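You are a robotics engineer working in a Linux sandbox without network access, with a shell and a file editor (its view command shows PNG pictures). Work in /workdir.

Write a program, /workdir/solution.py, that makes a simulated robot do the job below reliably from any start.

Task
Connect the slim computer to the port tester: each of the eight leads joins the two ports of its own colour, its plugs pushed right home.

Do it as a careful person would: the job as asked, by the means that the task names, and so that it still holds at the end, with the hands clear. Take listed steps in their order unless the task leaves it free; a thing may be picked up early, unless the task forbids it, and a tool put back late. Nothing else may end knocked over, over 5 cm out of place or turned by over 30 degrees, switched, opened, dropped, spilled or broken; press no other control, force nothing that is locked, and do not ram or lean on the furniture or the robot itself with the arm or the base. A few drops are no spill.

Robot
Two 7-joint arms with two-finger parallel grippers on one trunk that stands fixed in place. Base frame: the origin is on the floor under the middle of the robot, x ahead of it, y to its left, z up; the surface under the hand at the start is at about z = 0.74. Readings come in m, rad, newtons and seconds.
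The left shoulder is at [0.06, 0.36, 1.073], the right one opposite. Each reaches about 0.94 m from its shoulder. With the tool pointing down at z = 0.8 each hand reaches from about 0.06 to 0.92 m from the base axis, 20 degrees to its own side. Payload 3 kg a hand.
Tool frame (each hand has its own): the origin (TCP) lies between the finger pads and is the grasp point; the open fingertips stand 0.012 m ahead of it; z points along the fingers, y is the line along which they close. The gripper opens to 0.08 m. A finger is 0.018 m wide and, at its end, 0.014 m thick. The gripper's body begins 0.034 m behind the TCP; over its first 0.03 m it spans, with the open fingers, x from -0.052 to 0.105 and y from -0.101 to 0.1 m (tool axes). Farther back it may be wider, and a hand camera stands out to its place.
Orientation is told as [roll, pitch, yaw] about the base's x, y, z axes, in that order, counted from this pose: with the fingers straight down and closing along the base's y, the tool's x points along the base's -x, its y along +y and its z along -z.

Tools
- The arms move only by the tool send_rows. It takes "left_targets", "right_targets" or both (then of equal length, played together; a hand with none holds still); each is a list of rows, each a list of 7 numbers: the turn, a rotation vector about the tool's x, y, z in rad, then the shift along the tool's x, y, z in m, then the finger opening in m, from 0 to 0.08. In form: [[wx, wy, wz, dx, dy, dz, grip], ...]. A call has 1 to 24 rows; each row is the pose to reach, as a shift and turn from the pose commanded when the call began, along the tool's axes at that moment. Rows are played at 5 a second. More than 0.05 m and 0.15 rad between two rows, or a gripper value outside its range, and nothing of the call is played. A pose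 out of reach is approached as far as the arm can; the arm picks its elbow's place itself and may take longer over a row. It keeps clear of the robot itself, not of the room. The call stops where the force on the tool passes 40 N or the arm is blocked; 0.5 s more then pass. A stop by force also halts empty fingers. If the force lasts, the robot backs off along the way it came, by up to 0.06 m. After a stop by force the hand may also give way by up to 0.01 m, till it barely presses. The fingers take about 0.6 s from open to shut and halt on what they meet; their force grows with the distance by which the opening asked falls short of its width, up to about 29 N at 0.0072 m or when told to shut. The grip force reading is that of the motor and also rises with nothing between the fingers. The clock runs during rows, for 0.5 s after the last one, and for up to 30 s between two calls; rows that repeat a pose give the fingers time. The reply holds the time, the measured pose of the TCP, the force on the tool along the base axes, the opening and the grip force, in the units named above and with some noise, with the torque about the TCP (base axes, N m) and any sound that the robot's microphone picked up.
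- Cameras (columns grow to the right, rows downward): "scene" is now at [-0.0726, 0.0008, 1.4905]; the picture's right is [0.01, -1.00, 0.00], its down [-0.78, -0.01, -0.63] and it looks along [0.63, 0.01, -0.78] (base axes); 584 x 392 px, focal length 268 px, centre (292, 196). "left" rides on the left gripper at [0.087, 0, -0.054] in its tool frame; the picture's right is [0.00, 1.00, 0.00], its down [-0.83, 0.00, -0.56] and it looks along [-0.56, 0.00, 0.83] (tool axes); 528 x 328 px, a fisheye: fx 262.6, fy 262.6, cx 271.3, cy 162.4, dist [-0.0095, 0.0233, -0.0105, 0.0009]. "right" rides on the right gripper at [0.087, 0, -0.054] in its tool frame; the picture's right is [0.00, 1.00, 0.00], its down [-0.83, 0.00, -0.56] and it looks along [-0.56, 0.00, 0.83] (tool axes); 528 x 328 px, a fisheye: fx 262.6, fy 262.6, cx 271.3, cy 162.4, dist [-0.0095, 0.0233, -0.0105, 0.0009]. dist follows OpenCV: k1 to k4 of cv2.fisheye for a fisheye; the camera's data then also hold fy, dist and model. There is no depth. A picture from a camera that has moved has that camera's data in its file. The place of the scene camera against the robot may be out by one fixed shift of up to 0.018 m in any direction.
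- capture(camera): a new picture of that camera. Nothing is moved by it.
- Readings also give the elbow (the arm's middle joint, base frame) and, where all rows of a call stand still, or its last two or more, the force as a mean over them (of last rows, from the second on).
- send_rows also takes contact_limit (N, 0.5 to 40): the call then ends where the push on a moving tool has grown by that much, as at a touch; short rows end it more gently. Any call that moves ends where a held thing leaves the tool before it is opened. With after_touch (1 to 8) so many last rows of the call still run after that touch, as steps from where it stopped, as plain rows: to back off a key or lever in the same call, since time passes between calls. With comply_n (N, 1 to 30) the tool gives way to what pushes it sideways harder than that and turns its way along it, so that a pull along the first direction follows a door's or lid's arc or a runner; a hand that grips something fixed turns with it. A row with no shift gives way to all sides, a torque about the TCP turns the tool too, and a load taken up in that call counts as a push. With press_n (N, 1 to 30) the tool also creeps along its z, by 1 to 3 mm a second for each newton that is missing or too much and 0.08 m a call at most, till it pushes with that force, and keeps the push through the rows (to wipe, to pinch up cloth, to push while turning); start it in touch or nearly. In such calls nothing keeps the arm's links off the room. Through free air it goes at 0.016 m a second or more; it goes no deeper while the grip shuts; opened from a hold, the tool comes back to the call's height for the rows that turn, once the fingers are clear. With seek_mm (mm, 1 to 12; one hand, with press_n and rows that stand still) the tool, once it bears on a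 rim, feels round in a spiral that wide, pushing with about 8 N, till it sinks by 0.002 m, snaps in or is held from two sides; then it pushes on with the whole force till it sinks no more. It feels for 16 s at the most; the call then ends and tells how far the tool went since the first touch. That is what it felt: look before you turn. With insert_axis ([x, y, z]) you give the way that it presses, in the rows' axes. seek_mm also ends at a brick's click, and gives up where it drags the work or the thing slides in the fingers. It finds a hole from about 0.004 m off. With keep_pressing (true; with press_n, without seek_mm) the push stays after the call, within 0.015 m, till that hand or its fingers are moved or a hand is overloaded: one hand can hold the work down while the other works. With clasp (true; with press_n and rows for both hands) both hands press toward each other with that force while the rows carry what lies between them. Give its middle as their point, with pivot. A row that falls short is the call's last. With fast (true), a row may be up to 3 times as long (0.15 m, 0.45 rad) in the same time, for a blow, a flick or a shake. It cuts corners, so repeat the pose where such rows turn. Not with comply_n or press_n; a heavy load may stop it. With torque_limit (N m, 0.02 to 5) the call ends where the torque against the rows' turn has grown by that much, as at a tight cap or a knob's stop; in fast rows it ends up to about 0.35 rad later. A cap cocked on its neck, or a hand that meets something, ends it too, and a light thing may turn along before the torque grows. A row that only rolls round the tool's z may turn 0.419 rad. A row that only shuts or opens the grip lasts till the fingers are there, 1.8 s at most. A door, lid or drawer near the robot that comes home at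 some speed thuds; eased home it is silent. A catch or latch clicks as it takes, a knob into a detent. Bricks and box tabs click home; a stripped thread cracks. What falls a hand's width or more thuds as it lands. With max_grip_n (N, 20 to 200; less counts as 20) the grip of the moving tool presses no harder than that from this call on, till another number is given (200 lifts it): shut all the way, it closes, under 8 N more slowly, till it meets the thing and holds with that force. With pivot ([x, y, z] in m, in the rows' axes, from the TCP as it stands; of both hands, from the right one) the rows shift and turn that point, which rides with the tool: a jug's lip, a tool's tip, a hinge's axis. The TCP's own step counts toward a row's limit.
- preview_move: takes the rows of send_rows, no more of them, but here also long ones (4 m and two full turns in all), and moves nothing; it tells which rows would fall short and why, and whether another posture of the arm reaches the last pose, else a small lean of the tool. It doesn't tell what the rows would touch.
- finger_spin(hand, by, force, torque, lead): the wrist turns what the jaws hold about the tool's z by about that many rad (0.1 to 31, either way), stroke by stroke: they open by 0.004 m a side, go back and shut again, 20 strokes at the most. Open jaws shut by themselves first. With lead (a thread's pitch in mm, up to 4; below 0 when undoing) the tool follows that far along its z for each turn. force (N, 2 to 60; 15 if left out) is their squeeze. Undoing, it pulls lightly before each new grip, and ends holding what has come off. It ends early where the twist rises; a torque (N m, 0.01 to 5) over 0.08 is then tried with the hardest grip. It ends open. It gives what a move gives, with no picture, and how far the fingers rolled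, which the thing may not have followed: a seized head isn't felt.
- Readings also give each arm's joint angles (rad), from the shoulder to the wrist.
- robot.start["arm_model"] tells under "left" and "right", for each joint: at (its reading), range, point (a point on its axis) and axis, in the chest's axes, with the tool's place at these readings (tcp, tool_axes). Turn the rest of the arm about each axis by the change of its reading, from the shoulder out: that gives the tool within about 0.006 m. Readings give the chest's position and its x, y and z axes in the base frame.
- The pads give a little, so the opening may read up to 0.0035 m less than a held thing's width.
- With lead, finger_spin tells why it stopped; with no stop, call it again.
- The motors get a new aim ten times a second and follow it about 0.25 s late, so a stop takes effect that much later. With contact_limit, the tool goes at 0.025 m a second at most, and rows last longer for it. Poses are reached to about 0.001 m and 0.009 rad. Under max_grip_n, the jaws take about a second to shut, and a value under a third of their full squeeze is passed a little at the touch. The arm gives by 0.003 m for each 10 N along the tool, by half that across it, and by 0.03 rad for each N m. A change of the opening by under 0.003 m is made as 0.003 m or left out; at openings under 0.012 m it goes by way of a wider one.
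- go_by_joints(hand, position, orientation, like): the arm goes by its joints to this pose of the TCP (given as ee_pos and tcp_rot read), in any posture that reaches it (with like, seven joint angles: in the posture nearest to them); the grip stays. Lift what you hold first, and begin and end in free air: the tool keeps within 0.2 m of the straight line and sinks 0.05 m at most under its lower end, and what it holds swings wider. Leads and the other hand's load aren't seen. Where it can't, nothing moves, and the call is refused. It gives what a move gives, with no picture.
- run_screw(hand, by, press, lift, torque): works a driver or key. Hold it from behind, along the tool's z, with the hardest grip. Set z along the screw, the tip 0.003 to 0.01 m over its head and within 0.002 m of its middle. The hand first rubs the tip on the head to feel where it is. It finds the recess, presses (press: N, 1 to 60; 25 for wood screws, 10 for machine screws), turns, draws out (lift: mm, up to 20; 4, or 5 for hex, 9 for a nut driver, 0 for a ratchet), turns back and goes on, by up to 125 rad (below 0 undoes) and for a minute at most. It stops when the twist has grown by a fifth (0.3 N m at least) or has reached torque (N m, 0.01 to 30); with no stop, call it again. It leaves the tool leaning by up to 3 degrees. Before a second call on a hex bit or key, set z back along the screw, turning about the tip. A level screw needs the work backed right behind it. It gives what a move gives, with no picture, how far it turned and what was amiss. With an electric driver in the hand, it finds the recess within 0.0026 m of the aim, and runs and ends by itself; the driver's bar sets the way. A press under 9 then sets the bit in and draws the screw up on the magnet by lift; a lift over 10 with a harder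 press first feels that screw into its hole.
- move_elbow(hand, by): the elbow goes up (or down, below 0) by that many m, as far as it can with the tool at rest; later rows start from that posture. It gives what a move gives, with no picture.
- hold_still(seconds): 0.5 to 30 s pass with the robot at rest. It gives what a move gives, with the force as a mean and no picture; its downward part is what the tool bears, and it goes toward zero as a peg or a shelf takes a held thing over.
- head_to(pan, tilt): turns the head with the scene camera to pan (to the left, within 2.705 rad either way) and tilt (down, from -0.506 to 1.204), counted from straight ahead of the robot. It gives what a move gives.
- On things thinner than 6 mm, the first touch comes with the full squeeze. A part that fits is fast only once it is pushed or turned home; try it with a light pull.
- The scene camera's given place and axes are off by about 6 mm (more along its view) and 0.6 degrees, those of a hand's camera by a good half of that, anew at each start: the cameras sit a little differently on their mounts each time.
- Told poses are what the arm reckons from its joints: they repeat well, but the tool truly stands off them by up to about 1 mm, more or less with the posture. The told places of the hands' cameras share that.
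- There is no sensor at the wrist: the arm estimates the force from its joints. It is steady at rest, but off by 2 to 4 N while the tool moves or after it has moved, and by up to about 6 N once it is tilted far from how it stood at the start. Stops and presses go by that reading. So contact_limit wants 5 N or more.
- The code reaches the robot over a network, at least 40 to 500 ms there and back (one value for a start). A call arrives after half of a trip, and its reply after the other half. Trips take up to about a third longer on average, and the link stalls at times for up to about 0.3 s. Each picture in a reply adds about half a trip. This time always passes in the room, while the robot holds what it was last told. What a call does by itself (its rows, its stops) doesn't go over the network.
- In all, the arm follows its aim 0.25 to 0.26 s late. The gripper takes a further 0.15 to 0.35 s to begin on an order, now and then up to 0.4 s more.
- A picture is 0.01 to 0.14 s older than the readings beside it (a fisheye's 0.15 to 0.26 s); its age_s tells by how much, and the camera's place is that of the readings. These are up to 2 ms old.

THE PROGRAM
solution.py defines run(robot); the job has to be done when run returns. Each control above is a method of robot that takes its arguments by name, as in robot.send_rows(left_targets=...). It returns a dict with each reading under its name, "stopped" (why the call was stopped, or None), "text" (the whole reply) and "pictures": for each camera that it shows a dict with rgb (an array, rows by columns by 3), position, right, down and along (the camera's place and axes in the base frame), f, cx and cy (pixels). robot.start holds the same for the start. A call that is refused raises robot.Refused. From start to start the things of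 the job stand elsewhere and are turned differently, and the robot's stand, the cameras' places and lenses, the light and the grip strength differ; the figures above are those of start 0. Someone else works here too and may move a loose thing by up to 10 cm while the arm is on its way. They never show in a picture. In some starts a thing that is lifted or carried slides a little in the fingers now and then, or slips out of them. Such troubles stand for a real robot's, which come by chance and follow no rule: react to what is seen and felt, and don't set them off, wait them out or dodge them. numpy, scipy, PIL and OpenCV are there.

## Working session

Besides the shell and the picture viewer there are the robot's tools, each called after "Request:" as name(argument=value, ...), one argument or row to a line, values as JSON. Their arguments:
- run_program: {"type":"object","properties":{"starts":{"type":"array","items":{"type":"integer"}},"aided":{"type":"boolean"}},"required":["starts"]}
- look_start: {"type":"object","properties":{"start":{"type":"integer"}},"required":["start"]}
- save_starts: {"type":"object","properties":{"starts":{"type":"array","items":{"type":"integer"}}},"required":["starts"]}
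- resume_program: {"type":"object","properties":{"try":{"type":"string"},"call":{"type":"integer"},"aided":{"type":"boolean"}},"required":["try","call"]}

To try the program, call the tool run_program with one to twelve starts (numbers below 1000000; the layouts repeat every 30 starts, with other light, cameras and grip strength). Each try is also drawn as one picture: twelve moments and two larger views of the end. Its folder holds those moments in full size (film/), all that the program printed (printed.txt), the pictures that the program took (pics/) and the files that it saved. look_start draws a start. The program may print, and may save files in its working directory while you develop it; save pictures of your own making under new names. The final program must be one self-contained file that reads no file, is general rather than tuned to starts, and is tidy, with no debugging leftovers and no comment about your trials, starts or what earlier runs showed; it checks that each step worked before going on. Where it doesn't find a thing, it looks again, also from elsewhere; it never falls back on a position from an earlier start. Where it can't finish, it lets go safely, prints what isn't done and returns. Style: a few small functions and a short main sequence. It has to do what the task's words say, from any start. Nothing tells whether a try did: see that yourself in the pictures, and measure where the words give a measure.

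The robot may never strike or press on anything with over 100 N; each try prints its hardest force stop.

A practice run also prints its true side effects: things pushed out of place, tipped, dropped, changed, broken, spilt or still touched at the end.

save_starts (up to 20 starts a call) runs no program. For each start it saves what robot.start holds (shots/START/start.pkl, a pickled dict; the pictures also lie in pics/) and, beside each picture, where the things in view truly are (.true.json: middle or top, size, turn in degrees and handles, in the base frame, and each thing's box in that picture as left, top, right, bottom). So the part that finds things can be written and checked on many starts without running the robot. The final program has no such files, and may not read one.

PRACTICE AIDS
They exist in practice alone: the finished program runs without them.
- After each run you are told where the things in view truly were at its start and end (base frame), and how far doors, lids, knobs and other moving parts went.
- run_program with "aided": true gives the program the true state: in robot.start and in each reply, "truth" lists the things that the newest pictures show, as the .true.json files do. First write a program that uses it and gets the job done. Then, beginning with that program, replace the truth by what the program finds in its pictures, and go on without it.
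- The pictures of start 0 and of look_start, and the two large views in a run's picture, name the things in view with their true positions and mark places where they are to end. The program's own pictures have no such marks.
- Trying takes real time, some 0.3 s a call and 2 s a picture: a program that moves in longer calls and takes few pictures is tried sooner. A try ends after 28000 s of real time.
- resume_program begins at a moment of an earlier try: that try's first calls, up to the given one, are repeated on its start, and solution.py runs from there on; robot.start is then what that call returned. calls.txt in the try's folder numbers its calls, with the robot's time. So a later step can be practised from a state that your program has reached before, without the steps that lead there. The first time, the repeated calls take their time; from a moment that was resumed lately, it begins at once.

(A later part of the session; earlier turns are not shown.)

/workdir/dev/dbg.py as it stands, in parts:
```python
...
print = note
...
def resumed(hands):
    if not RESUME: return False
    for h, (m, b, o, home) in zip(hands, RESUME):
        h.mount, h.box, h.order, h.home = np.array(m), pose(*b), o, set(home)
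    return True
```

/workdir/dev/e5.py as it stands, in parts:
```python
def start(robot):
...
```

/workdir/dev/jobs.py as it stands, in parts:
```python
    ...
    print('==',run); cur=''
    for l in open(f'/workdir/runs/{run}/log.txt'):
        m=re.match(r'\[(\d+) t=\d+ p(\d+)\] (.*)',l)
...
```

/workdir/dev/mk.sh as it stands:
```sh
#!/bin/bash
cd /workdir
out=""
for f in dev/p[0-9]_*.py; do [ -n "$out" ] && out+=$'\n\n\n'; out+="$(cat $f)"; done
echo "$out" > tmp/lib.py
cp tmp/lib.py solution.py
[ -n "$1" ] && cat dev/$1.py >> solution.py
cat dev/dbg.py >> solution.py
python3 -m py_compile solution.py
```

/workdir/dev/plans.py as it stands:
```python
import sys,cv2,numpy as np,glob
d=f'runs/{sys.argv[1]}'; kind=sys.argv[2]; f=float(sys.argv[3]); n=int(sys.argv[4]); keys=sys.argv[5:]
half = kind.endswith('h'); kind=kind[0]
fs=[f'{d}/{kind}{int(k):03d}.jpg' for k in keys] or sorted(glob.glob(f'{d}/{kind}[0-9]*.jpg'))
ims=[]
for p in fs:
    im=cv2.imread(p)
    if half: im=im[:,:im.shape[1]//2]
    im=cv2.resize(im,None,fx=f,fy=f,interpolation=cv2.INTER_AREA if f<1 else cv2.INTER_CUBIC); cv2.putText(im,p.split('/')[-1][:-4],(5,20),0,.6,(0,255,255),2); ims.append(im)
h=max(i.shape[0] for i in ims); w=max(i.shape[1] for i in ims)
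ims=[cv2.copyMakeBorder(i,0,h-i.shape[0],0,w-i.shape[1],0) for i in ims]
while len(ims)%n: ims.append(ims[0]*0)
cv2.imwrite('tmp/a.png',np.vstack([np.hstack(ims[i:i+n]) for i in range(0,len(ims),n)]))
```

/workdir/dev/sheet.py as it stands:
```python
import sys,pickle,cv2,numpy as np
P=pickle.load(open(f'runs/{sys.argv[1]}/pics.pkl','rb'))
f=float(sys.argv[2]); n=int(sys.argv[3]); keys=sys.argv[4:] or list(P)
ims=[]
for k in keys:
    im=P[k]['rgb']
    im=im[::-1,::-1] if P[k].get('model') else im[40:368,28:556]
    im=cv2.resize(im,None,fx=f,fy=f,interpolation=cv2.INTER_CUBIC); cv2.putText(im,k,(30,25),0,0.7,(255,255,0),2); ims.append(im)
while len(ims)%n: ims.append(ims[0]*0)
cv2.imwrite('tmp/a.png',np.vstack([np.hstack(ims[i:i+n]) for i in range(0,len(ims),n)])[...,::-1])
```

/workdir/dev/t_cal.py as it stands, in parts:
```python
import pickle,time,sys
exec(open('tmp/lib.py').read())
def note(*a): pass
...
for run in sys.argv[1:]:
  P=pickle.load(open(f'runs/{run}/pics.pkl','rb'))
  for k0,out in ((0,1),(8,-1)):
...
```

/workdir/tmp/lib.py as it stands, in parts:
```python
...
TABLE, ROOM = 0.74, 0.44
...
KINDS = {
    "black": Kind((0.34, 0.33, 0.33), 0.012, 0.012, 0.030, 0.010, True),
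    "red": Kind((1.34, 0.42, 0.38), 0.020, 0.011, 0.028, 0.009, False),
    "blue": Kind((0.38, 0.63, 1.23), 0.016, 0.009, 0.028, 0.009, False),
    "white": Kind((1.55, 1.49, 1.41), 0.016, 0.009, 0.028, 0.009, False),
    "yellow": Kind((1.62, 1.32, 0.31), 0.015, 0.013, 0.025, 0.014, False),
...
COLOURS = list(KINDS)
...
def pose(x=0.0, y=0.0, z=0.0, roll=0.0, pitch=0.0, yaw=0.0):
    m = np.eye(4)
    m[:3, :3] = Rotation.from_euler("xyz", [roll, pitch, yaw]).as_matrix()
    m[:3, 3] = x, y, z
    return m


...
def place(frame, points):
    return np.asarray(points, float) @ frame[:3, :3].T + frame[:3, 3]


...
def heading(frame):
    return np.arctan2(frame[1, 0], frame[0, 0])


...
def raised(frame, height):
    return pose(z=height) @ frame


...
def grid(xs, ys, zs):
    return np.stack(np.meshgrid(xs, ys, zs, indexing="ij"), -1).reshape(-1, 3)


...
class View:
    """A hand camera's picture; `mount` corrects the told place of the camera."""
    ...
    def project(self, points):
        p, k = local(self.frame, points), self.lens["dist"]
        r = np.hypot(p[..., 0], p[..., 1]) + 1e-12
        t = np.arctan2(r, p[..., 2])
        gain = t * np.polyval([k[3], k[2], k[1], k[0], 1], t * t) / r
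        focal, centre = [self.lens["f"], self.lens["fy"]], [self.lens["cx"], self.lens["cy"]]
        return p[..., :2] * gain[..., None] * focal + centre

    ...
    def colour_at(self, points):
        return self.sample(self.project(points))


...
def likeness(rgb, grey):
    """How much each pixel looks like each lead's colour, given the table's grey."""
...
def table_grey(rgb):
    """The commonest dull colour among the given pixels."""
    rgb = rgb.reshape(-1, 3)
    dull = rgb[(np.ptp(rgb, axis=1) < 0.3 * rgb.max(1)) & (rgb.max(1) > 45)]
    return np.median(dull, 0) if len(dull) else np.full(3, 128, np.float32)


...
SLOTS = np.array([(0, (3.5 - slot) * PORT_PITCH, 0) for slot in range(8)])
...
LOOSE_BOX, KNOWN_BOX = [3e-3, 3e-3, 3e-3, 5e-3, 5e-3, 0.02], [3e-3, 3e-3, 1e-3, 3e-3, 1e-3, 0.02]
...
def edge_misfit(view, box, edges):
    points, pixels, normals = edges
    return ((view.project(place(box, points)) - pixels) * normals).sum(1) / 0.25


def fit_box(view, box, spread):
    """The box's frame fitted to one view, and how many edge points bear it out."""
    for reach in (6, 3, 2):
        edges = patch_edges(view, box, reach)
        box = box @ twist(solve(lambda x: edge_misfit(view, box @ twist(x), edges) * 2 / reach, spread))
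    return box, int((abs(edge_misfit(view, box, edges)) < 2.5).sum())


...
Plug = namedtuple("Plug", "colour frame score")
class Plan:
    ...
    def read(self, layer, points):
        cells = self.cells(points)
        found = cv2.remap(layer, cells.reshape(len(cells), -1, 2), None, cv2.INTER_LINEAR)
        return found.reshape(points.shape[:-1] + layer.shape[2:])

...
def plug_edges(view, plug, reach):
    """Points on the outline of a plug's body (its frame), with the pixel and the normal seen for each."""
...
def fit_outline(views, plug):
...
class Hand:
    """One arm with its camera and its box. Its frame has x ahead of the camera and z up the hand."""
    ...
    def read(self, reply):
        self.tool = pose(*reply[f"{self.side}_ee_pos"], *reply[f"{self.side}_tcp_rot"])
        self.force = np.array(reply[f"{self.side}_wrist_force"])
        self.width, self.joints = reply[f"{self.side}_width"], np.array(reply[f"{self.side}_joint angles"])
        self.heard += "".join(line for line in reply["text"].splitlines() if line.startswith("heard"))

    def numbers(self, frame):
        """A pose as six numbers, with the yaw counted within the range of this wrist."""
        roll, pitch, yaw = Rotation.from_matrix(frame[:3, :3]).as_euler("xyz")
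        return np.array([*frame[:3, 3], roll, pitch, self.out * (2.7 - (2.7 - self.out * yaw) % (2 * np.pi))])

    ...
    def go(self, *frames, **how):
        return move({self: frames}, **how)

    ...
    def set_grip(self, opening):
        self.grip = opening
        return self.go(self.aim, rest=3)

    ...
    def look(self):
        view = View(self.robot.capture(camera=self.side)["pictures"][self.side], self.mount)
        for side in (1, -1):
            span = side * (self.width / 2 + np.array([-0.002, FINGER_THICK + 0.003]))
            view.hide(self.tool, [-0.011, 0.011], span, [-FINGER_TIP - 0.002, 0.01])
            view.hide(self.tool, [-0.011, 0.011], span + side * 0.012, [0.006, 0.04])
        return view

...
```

View /workdir/tmp/a.png

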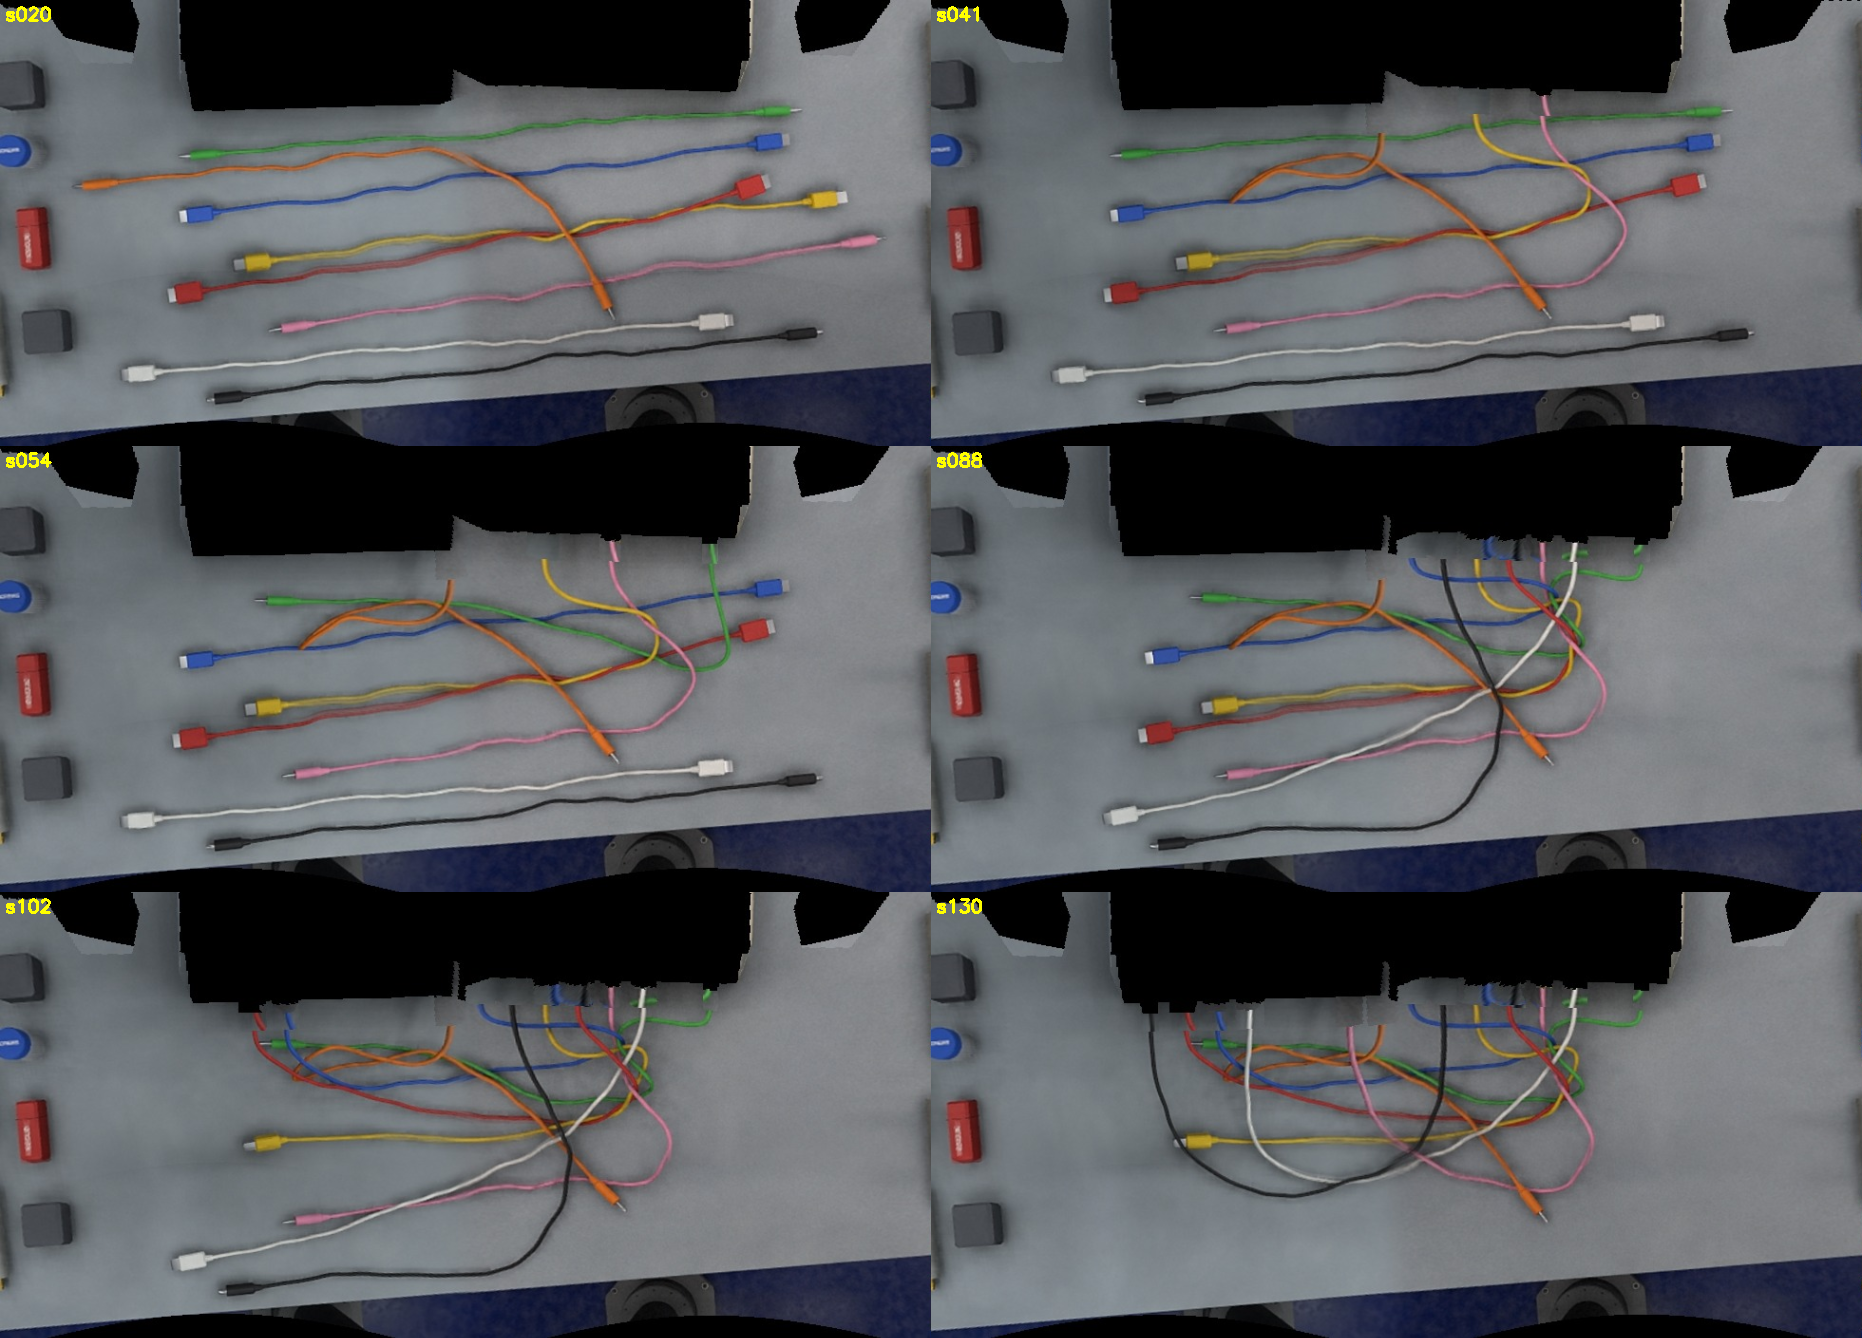

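```bash
cd /workdir; cat > dev/zoom.py <<'E'
import sys,pickle,cv2,numpy as np,re
exec(open('tmp/lib.py').read())
# zoom.py RUN ncols pic... : crops round the plug fitted right after that picture
run=sys.argv[1]; n=int(sys.argv[2]); P=pickle.load(open(f'runs/{run}/pics.pkl','rb')); ims=[]
fits={}
for l in open(f'runs/{run}/log.txt'):
    m=re.match(r'\[\d+ t=\d+ p(\d+)\] fit (\w+) [\d.]+ \[(.*?)\] \[(.*?)\]',l)
    if m: fits[int(m[1])]=pose(*map(float,m[3].split()),*map(float,m[4].split()))
for k in sys.argv[3:]:
    k=int(k)
    for j in (k,k+1):
        v=View(P[str(j)],np.zeros(6)); c=v.project(place(fits[k+2],(-.012,0,0)))
        M=np.float32([[-4,0,4*c[0]+150],[0,-4,4*c[1]+170]])
        im=cv2.warpAffine(P[str(j)]['rgb'],M,(300,340),flags=cv2.INTER_CUBIC); cv2.putText(im,str(j),(5,20),0,.6,(255,255,0),2); ims.append(im)
while len(ims)%n: ims.append(ims[0]*0)
cv2.imwrite('tmp/a.png',np.vstack([np.hstack(ims[i:i+n]) for i in range(0,len(ims),n)])[...,::-1])
E
python3 dev/zoom.py 018_start60 6 34 102 142 54 68 74 88 95 109
```

```text
(no output)
```

View /workdir/tmp/a.png

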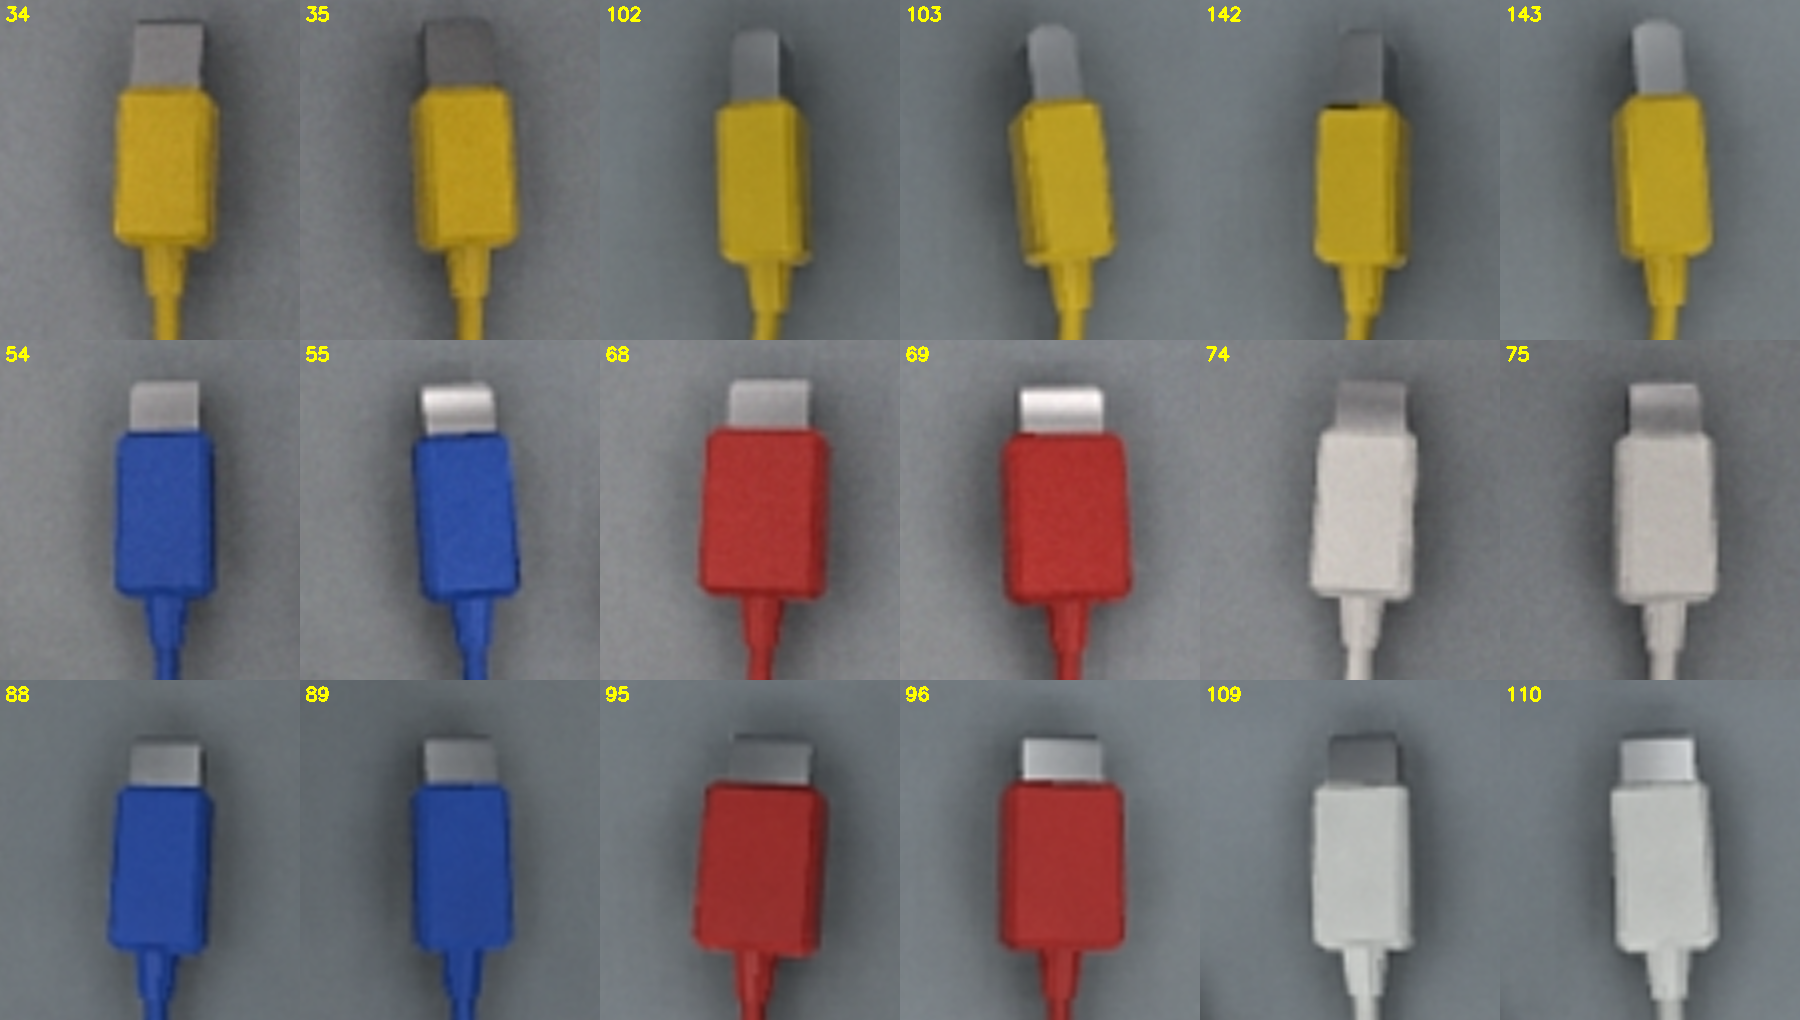

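```bash
cd /workdir; awk -F'[][ ]' '$2>=651 && $2<=692' runs/018_start66/log.txt | grep -v "  end" | cut -c1-150; sed -n '682,690p' runs/018_start66/calls.txt | cut -c1-200; python3 dev/plans.py 018_start66 sh 0.95 2 20 57 84 140 148 155
```

```text
[651 t=1020 p148] box left 140 [ 0.4 -0.3 -0.4 -0.3 -0.2 -0. ] 0.93
[651 t=1020 p148] box right 132 [-0.1  0.   0.  -2.  -0.7 -0.6] 0.86
[651 t=1020 p148] JOB left black insert 0.21
[656 t=1030 p150] fit black 0.88 [0.4348 0.1112 0.7444] [ 0.     -0.001   1.8617] [-1.6 -1.6]
[656 t=1030 p150] WAY ('insert', 0.21, 0.006, array([-0.041 ,  0.0075,  0.    ]))
[660 t=1040 p150] down [ 0.   0.2  0.9 -2.   2.   1.3] [ 0.  -0.2  1.3]
[663 t=1045 p150] took left black 0.006 [ 0.0411 -0.0081  0.001  -0.002 ] [ 0.4 -1.2  1.6]
[666 t=1050 p151] box left 96 [-0.5  0.1  0.3  1.9  0.8  3.3] 0.78
[669 t=1055 p151]    push -12.0 [-11.8  -0.2  -0.4] [ 0.5 -0.6  0.3] 0.0061 0
[670 t=1056 p151]    push -10.0 [-10.2   0.3  -0.2] [ 0.2 -1.2 -0.2] 0.0061 0
[671 t=1057 p151]    push -8.0 [-8.1 -0.1 -0.4] [ 0.1 -1.  -0.2] 0.0061 0
[672 t=1058 p151]    push -6.0 [-6.5 -0.7 -0.2] [-0.8 -1.3 -0.2] 0.0061 0
[673 t=1059 p151]    push -4.0 [-5.5 -0.6 -0.2] [-2.9 -1.8  0. ] 0.0061 0
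[674 t=1060 p151]    push -2.0 [-4.1 -0.5  0.1] [-5.1 -1.3 -0.8] 0.0061 0
[675 t=1062 p151]    push 0.0 [-3.3 -0.7  0.3] [-7.5 -1.1 -0.5] 0.0061 0
[676 t=1063 p151]    push 2.0 [-2.3 -0.9 -0.2] [-10.8  -0.5  -0.3] 0.0061 0
[677 t=1064 p151]    push 4.0 [-1.5 -1.1 -0.1] [-13.9  -0.9  -0.4] 0.0061 0
[678 t=1065 p151]    reply: heard: snap
[678 t=1065 p151]    push 6.0 [ 2.6 -0.8  0.4] [-8.4 -1.9 -0.5] 0.0061 0
[679 t=1066 p151]    push 8.0 [ 2.8 -0.8  0.1] [-14.1  -0.1   1.3] 0.0061 0
[680 t=1067 p151] pushed left black (0, 0) 2.8 heard: snap
[683 t=1073 p151]    reply: heard: pop
[683 t=1073 p151] CHECKPOINT 683 [([0.00118, 0.00021, -0.005728, -0.004292, 0.002971, -0.000954], [0.701133, 0.113865, 0.782003, -0.001373, -0.002063,
[689 t=1079 p155] box left 145 [-3.9 -5.  -0.2 -3.6 -1.8 26.5] 0.9
[689 t=1079 p155] box right 132 [ 0.3  0.   0.  -0.1 -0.5  0. ] 0.85
[689 t=1079 p155] JOB left blue move 1.38
682 1070.9 s send_rows
683 1072.7 s send_rows
684 1075.8 s send_rows
685 1076.2 s capture
686 1076.5 s capture
687 1079.0 s send_rows
688 1079.3 s capture
689 1079.6 s capture
690 1084.5 s send_rows
```

View /workdir/tmp/a.png

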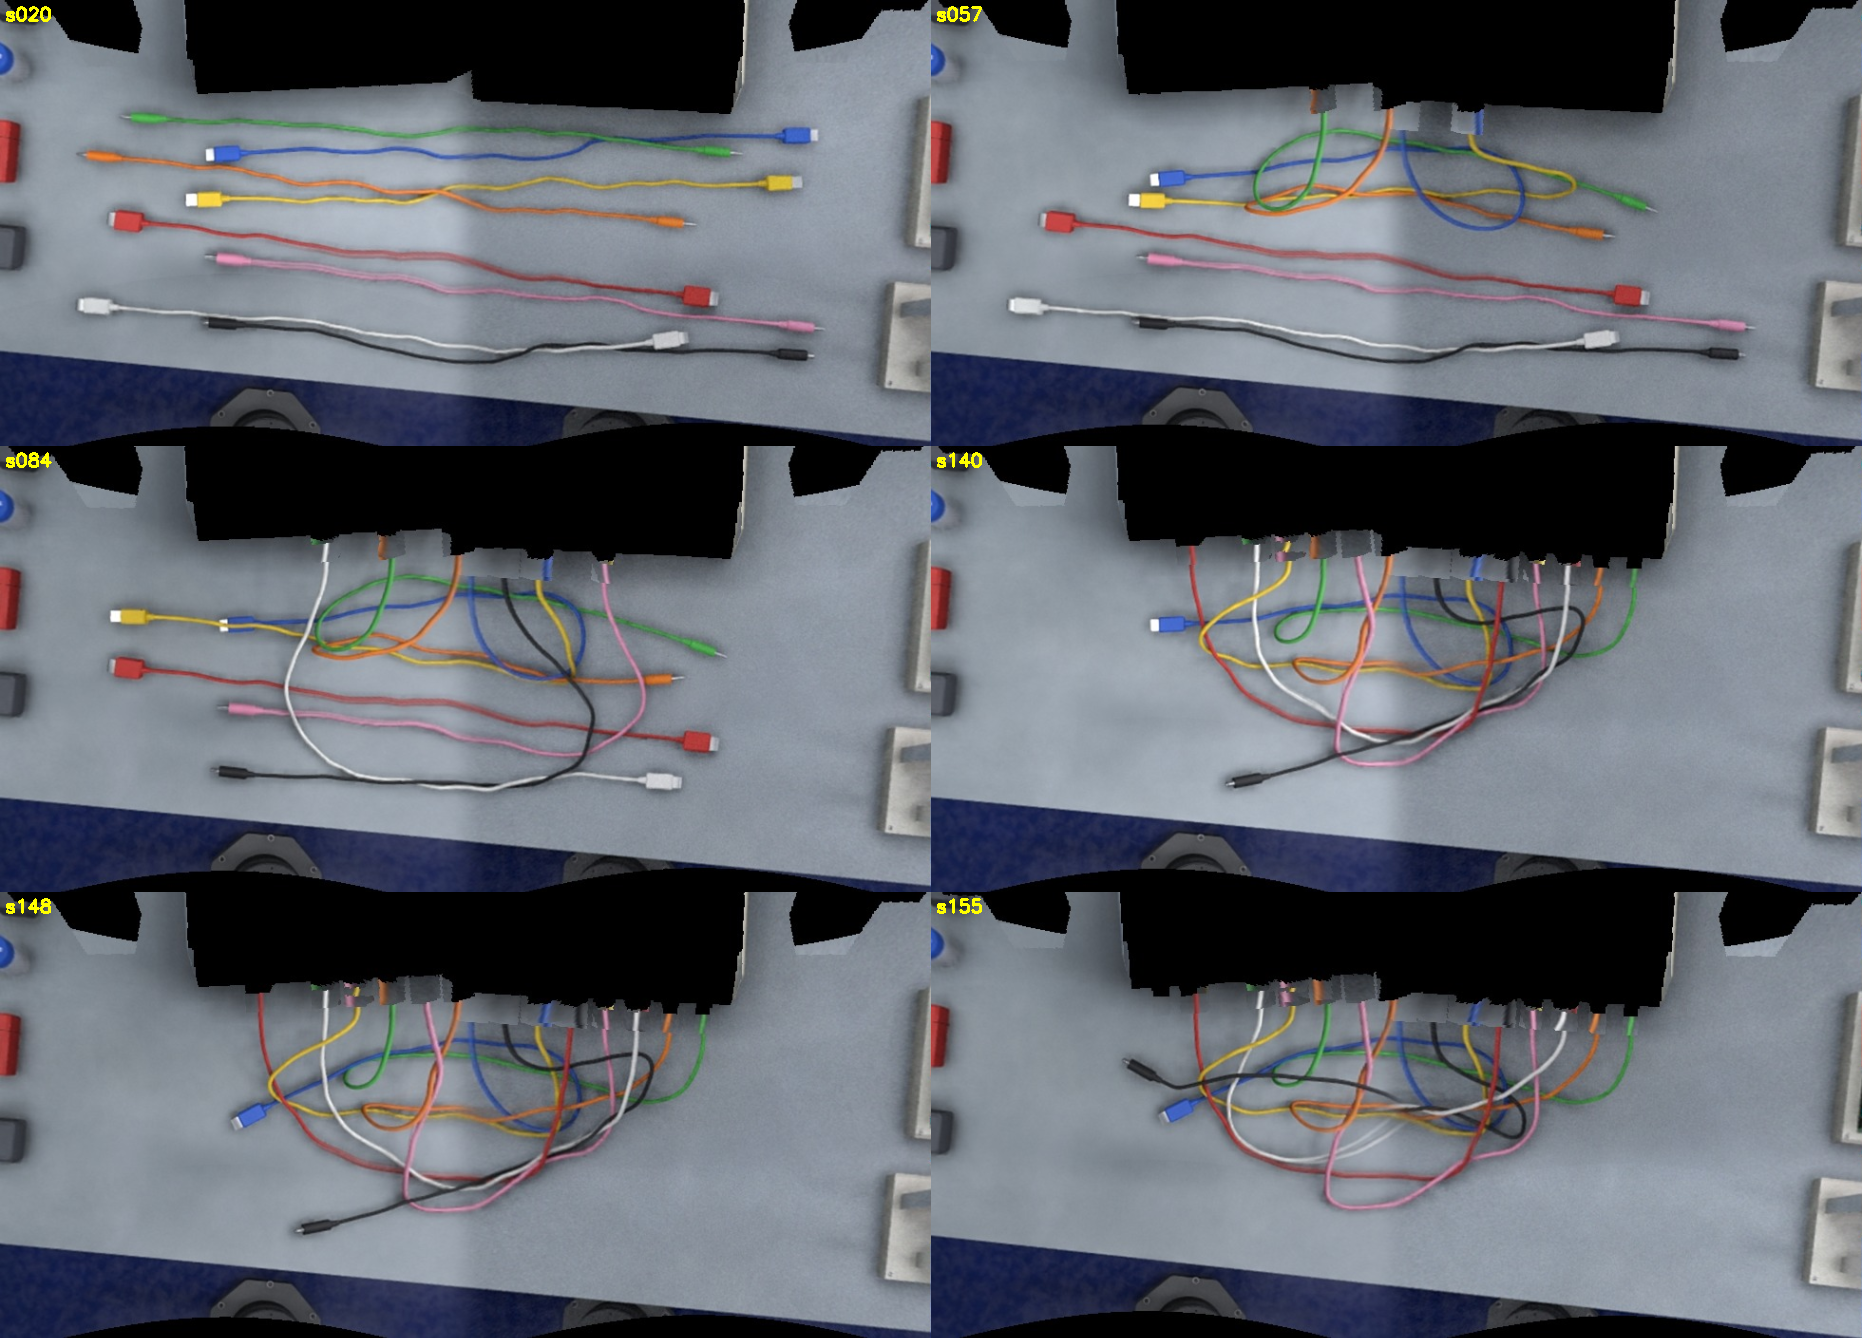

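```bash
cd /workdir; R=$(grep "CHECKPOINT 683" runs/018_start66/log.txt | sed 's/.*CHECKPOINT 683 //'); cat > dev/e8.py <<E


LIMIT, SCENES, RESUME = 1, False, $R
def run(robot):
    hands = left, right = Hand(robot, "left"), Hand(robot, "right")
    left.other, right.other = right, left
    resumed(hands); h = left; h.grip = 0
    def st(tag): note(tag, h.numbers(h.tool), h.width, h.force); h.look()
    st("start")
    h.set_grip(0.012); st("open")
    h.go(h.aim @ pose(-0.014), step=0.004); st("back")
    for i in range(5):
        h.go(raised(h.aim, 0.008), rest=1); st("up")
E
dev/mk.sh e8
```

```text
(no output)
```

Request:
resume_program(
  try="018_start66",
  call=680,
)

```text
start 66: the program ran to its end; ended at 1080 s after 15 calls; force stops 0; side effects: none; picture: runs/019_start66/film.png
truly, at the start (base frame, m): black test lead middle [0.445, -0.103, 0.743]; black test plug middle [0.441, 0.198, 0.746], turned 1.0 degrees; black test plug middle [0.467, -0.403, 0.746], turned -178.0 degrees; red test lead middle [0.528, 0.005, 0.742]; red test plug middle [0.537, 0.307, 0.745], turned -2.0 degrees; red test plug middle [0.518, -0.297, 0.745], turned 178.0 degrees; blue test lead middle [0.655, -0.088, 0.742]; blue test plug middle [0.618, 0.211, 0.744], turned 9.0 degrees; blue test plug middle [0.698, -0.386, 0.744], turned -174.0 degrees; white test lead middle [0.448, 0.03, 0.743]; white test plug middle [0.446, 0.332, 0.744], turned 2.0 degrees; white test plug middle [0.469, -0.27, 0.745], turned -166.0 degrees; yellow test lead middle [0.607, -0.073, 0.742]; yellow test plug middle [0.569, 0.226, 0.746], turned 8.0 degrees; yellow test plug middle [0.646, -0.373, 0.746], turned -172.0 degrees; green test lead middle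 [0.664, -0.002, 0.743]
truly, at the end (base frame, m): black test lead middle [0.613, -0.016, 0.786]; black test plug middle [0.668, 0.214, 0.789], turned -74.0 degrees; black test plug middle [0.692, -0.107, 0.782], turned -87.0 degrees; red test lead middle [0.557, -0.008, 0.756]; red test plug middle [0.673, 0.184, 0.781], turned -81.0 degrees; red test plug middle [0.696, -0.167, 0.782], turned -87.0 degrees; blue test lead middle [0.615, -0.042, 0.75]; blue test plug middle [0.548, 0.177, 0.744], turned -147.0 degrees; blue test plug middle [0.692, -0.077, 0.782], turned -87.0 degrees; white test lead middle [0.593, -0.013, 0.772]; white test plug middle [0.684, 0.126, 0.782], turned -81.0 degrees; white test plug middle [0.699, -0.227, 0.782], turned -88.0 degrees; yellow test lead middle [0.589, 0.003, 0.755]; yellow test plug middle [0.692, 0.097, 0.782], turned -82.0 degrees; yellow test plug middle [0.698, -0.137, 0.782], turned -88.0 degrees; green test lead middle [0.624, -0.084, 0.755]
```

```bash
cd /workdir; cat runs/019_start66/log.txt | cut -c1-150; python3 dev/sheet.py 019_start66 1.2 3 0 1 2 4 5 7
```

```text
[0 t=0 p0] start [0.6478 0.2111 0.7903 0.     0.009  0.145 ] 0.0061 [-1.  -1.  -0.1]
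[2 t=1070 p1] open [0.6478 0.2111 0.7903 0.     0.009  0.147 ] 0.0121 [-0.5 -0.7  0. ]
[4 t=1072 p2] back [ 0.6368  0.2099  0.7912 -0.002   0.002   0.148 ] 0.0121 [9.6 0.1 0.5]
[6 t=1073 p3] up [ 0.6366  0.2101  0.7987 -0.002   0.002   0.15  ] 0.0121 [ 6.1 -0.1 -1.6]
[8 t=1075 p4] up [0.6352 0.21   0.8054 0.     0.003  0.148 ] 0.0121 [ 6.   0.2 -1.6]
[10 t=1076 p5] up [ 0.6358  0.21    0.8132 -0.      0.002   0.148 ] 0.012 [ 7.8  0.9 -4.8]
[12 t=1078 p6] up [0.6363 0.2103 0.8198 0.     0.002  0.15  ] 0.0121 [ 7.8  0.8 -6.7]
[14 t=1080 p7] up [0.636  0.2104 0.8268 0.002  0.002  0.148 ] 0.0122 [ 9.3  0.6 -9.5]
```

View /workdir/tmp/a.png

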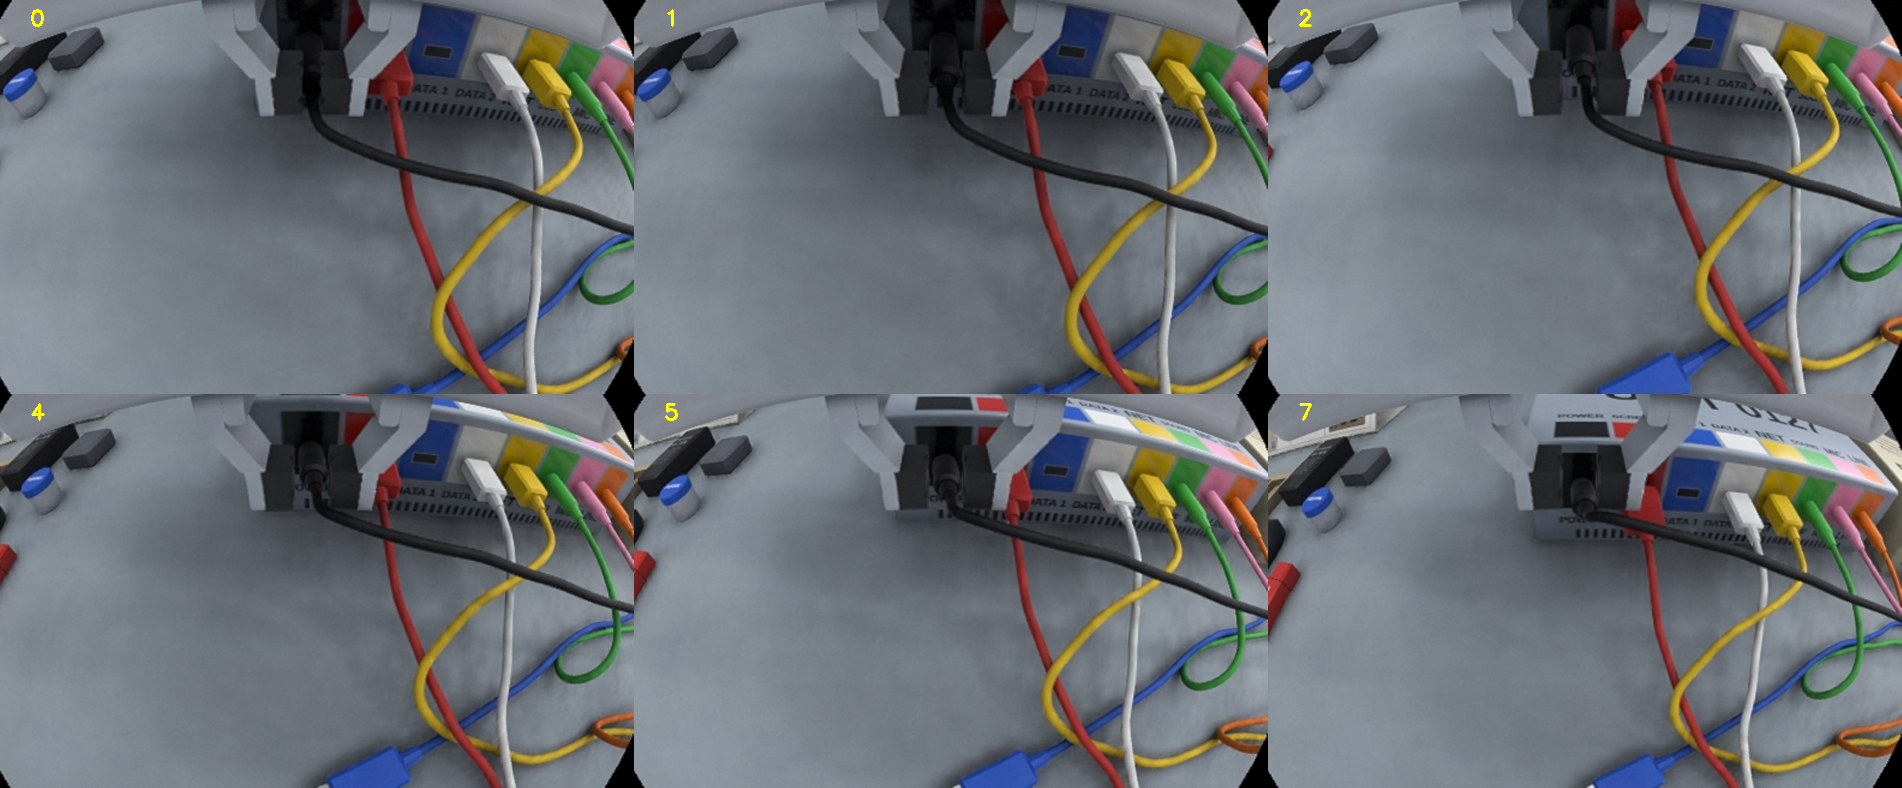

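```bash
cd /workdir; cat > dev/off.py <<'E'
import sys,pickle,re,time
exec(open('/workdir/tmp/lib.py').read())
np.set_printoptions(precision=3,suppress=True,linewidth=170)
def note(*a): pass
def dump_plan(*a): pass
def load(run):
    P=pickle.load(open(f'/workdir/runs/{run}/pics.pkl','rb')); fits=[]; cps=[]
    for l in open(f'/workdir/runs/{run}/log.txt'):
        m=re.match(r'\[\d+ t=\d+ p(\d+)\] fit (\w+) ([\d.]+) \[(.*?)\] \[(.*?)\]',l)
        if m: fits.append((int(m[1])-2,Plug(m[2],pose(*map(float,m[4].split()),*map(float,m[5].split())),float(m[3]))))
        m=re.match(r'\[\d+ t=\d+ p(\d+)\] CHECKPOINT \d+ (.*)',l)
        if m: cps.append((int(m[1]),eval(m[2])))
    mounts={'left':np.array(cps[0][1][0][0]),'right':np.array(cps[0][1][1][0])}
    def view(k): p=P[str(k)]; return View(p,mounts[p['side']])
    return P,fits,cps,view
E
cat > dev/t_edge.py <<'E'
exec(open('/workdir/dev/off.py').read())
for run in sys.argv[1:]:
    P,fits,cps,view=load(run)
    for k,p in fits:
        kind=KINDS[p.colour]
        if kind.round: continue
        vs=[view(k),view(k+1)]; out=[]
        for roll in (0,.6,-.6,np.pi/2):
            z=TABLE+(kind.width*abs(np.sin(roll))+kind.height*np.cos(roll))/2
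            f=fit_outline(vs,p._replace(frame=pose(*p.frame[:2,3],z,roll=roll,yaw=heading(p.frame))))
            e=[plug_edges(v,f,3) for v in vs]; r=np.concatenate([edge_misfit(v,f.frame,x) for v,x in zip(vs,e)])*.25
            eu=Rotation.from_matrix(f.frame[:3,:3]).as_euler('xyz')
            out.append(f'{f.score:.2f} r{eu[0]:5.2f} z{(place(f.frame,(-.013,0,0))[2]-z)*1000:4.1f} m{np.median(r):5.2f} s{np.mean(np.minimum(abs(r-np.median(r)),1)):.2f}')
        print(run[-2:],k,p.colour[:3],' | '.join(out))
E
python3 dev/t_edge.py 018_start60 018_start66
```

```text
60 34 yel 0.90 r-0.01 z 0.6 m 0.49 s0.27 | 0.79 r 0.61 z-1.5 m 1.22 s0.35 | 0.80 r-0.58 z-1.5 m 1.16 s0.35 | 0.90 r 1.57 z-0.9 m-0.68 s0.22
60 54 blu 0.89 r 0.00 z-0.1 m 0.23 s0.19 | 0.91 r 0.40 z-3.0 m 0.16 s0.26 | 0.90 r-0.42 z-3.0 m 0.10 s0.23 | 0.30 r 1.58 z-2.2 m-1.63 s0.61
60 68 red 0.91 r 0.00 z-0.1 m 0.29 s0.24 | 0.91 r 0.41 z-3.6 m 0.22 s0.29 | 0.88 r-0.42 z-3.5 m 0.23 s0.32 | 0.23 r 1.55 z-6.2 m-0.94 s0.81
60 74 whi 0.89 r-0.01 z 0.2 m 0.38 s0.26 | 0.91 r 0.38 z-2.6 m 0.43 s0.29 | 0.91 r-0.44 z-2.6 m 0.41 s0.31 | 0.39 r 1.57 z-5.7 m-1.92 s0.52
60 81 red 0.91 r-0.02 z 0.2 m 0.35 s0.20 | 0.90 r 0.43 z-3.2 m 0.26 s0.29 | 0.91 r-0.41 z-3.2 m 0.29 s0.29 | 0.34 r 1.47 z-6.6 m-1.11 s0.64
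60 88 blu 0.89 r 0.01 z-0.1 m 0.28 s0.15 | 0.90 r 0.41 z-3.1 m 0.18 s0.22 | 0.90 r-0.42 z-3.1 m 0.19 s0.20 | 0.27 r 1.61 z-2.0 m-1.66 s0.60
60 95 red 0.91 r-0.01 z-0.1 m 0.44 s0.14 | 0.91 r 0.42 z-3.4 m 0.42 s0.27 | 0.90 r-0.41 z-3.5 m 0.37 s0.27 | 0.27 r 1.60 z-2.8 m-0.90 s0.84
60 102 yel 0.79 r 0.05 z 1.0 m 1.52 s0.39 | 0.75 r 0.45 z-1.2 m 1.83 s0.39 | 0.62 r-0.45 z 0.2 m 1.45 s0.36 | 0.86 r 1.60 z-0.0 m 0.55 s0.29
60 109 whi 0.88 r 0.09 z-0.3 m 0.36 s0.27 | 0.89 r 0.50 z-2.5 m 0.71 s0.27 | 0.88 r-0.38 z-2.5 m 0.72 s0.34 | 0.51 r 1.75 z-6.3 m-1.46 s0.65
60 130 yel 0.80 r 0.04 z 1.3 m 1.42 s0.39 | 0.77 r 0.45 z-0.8 m 1.74 s0.37 | 0.69 r-0.43 z 0.7 m 1.25 s0.43 | 0.87 r 1.58 z 0.4 m 0.50 s0.28
60 142 yel 0.77 r 0.01 z 0.8 m 1.40 s0.38 | 0.66 r 0.51 z-1.3 m 1.73 s0.42 | 0.65 r-0.49 z-1.0 m 1.66 s0.39 | 0.80 r 1.58 z 0.0 m 0.57 s0.35
60 175 yel 0.83 r 0.05 z 1.9 m 1.54 s0.37 | 0.77 r 0.44 z-0.4 m 1.90 s0.38 | 0.62 r-0.47 z 0.2 m 1.42 s0.38 | 0.87 r 1.59 z 0.7 m 0.49 s0.23
60 194 yel 0.81 r 0.05 z 1.0 m 1.50 s0.40 | 0.73 r 0.39 z-0.7 m 1.55 s0.41 | 0.69 r-0.35 z 1.1 m 1.03 s0.39 | 0.88 r 1.58 z 0.2 m 0.59 s0.31
60 201 yel 0.77 r 0.03 z 2.1 m 1.48 s0.40 | 0.74 r 0.48 z-0.1 m 1.75 s0.41 | 0.64 r-0.42 z 1.0 m 1.27 s0.37 | 0.88 r 1.59 z 1.4 m 0.64 s0.27
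60 213 yel 0.84 r-0.14 z 0.7 m-0.40 s0.23 | 0.87 r 0.93 z-1.3 m 0.13 s0.20 | 0.88 r-0.43 z-1.2 m 0.15 s0.24 | 0.85 r 1.47 z-0.6 m-1.43 s0.32
60 220 yel 0.84 r-0.12 z 0.6 m-0.37 s0.22 | 0.87 r 0.92 z-1.4 m 0.18 s0.22 | 0.84 r-0.44 z-1.3 m 0.15 s0.26 | 0.87 r 1.48 z-0.7 m-1.48 s0.29
66 27 blu 0.90 r 0.02 z-0.6 m 0.16 s0.22 | 0.91 r 0.43 z-3.5 m 0.11 s0.26 | 0.90 r-0.40 z-3.5 m 0.13 s0.27 | 0.26 r 1.59 z-8.1 m-1.83 s0.50
66 41 yel 0.90 r 0.01 z 1.7 m 0.80 s0.26 | 0.82 r 0.59 z-0.6 m 1.34 s0.39 | 0.81 r-0.55 z-0.6 m 1.33 s0.33 | 0.90 r 1.59 z 0.4 m-0.37 s0.19
66 57 whi 0.89 r-0.00 z 0.6 m 0.62 s0.26 | 0.88 r 0.40 z-2.3 m 0.55 s0.27 | 0.91 r-0.43 z-2.2 m 0.57 s0.30 | 0.56 r 1.54 z-3.3 m-2.03 s0.42
66 78 yel 0.90 r 0.01 z 1.4 m 0.77 s0.30 | 0.80 r 0.53 z-0.5 m 1.37 s0.36 | 0.80 r-0.61 z-0.7 m 1.51 s0.33 | 0.86 r 1.57 z-0.1 m-0.33 s0.19
66 84 red 0.91 r-0.02 z 0.3 m 0.56 s0.17 | 0.91 r 0.43 z-3.0 m 0.55 s0.26 | 0.90 r-0.41 z-3.0 m 0.52 s0.23 | 0.27 r 1.61 z-8.1 m-1.34 s0.60
66 91 yel 0.89 r 0.01 z 2.6 m 0.88 s0.30 | 0.79 r 0.54 z 0.5 m 1.49 s0.33 | 0.79 r-0.57 z 0.3 m 1.39 s0.36 | 0.86 r 1.58 z 1.3 m-0.28 s0.21
66 126 whi 0.87 r 0.01 z 0.4 m 0.50 s0.25 | 0.90 r 0.43 z-2.5 m 0.42 s0.27 | 0.87 r-0.40 z-2.5 m 0.42 s0.27 | 0.63 r 1.63 z-3.1 m-1.89 s0.47
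66 133 red 0.91 r-0.03 z 0.5 m 0.43 s0.17 | 0.91 r 0.45 z-2.9 m 0.38 s0.25 | 0.91 r-0.38 z-2.9 m 0.41 s0.24 | 0.38 r 1.46 z-8.3 m-1.05 s0.49
66 140 blu 0.89 r-0.01 z 0.3 m 0.36 s0.17 | 0.91 r 0.42 z-2.6 m 0.26 s0.23 | 0.90 r-0.40 z-2.6 m 0.26 s0.24 | 0.27 r 1.60 z-8.4 m-1.89 s0.41
66 155 blu 0.90 r 0.00 z 0.2 m 0.28 s0.20 | 0.89 r 0.40 z-2.7 m 0.24 s0.26 | 0.91 r-0.42 z-2.7 m 0.20 s0.27 | 0.41 r 1.58 z-6.0 m-1.13 s0.39
66 161 blu 0.89 r 0.00 z-1.2 m 0.28 s0.17 | 0.90 r 0.40 z-4.1 m 0.20 s0.26 | 0.90 r-0.42 z-4.1 m 0.17 s0.24 | 0.28 r 1.47 z-6.7 m-1.52 s0.61
```

```bash
cd /workdir; cat > dev/t_home.py <<'E'
exec(open('/workdir/dev/off.py').read())
from collections import defaultdict
res=defaultdict(list); ims=[]
for run in sys.argv[1:]:
    P,fits,cps,view=load(run)
    for k,st in cps:
        if str(k+3) not in P or P[str(k+3)]['side']!='right' or P[str(k+2)]['side']!='left': continue
        for j,(m,b,order,home) in zip((k+2,k+3),st):
            v=view(j); box,_=fit_box(v,pose(*b),KNOWN_BOX); grey=table_grey(v.rgb[20:200])
            for s,c in enumerate(order):
                kd=KINDS[c]
                pts=place(box,SLOTS[s]+grid(np.linspace(-kd.body+.003,-.01,4),[-.002,0,.002],[kd.height/2-.002]))
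                res[c,c in home].append(likeness(v.colour_at(pts[None]),grey)[0,:,COLOURS.index(c)].mean())
            if (k,st)==cps[-2]:
                pts=place(box,grid(np.arange(.02,-.07,-.0003),np.arange(.14,-.14,-.0003),[.004])).reshape(300,-1,3)
                ims.append(np.uint8(v.colour_at(pts).clip(0,255)))
for key in sorted(res): a=np.sort(res[key]); print(key,len(a),a[:3],np.median(a).round(2),a[-3:])
cv2.imwrite('tmp/a.png',np.vstack([np.hstack(ims[i:i+2]) for i in range(0,len(ims),2)])[...,::-1])
E
python3 dev/t_home.py 018_start60 018_start66; python3 -c "
import pickle;d=pickle.load(open('shots/0/start.pkl','rb'));print(d['arm_model']['left']['range'])"
```

```text
[[-2.86234, 2.86234], [-1.72788, 1.72788], [-2.86234, 2.86234], [0.10472, 3.03687], [-2.86234, 2.86234], [-0.57596, 3.12414], [-3.64774, 2.07694]]Traceback (most recent call last):
  File "/workdir/dev/t_home.py", line 15, in <module>
    pts=place(box,grid(np.arange(.02,-.07,-.0003),np.arange(.14,-.14,-.0003),[.004])).reshape(300,-1,3)
ValueError: cannot reshape array of size 843402 into shape (300,newaxis,3)
```

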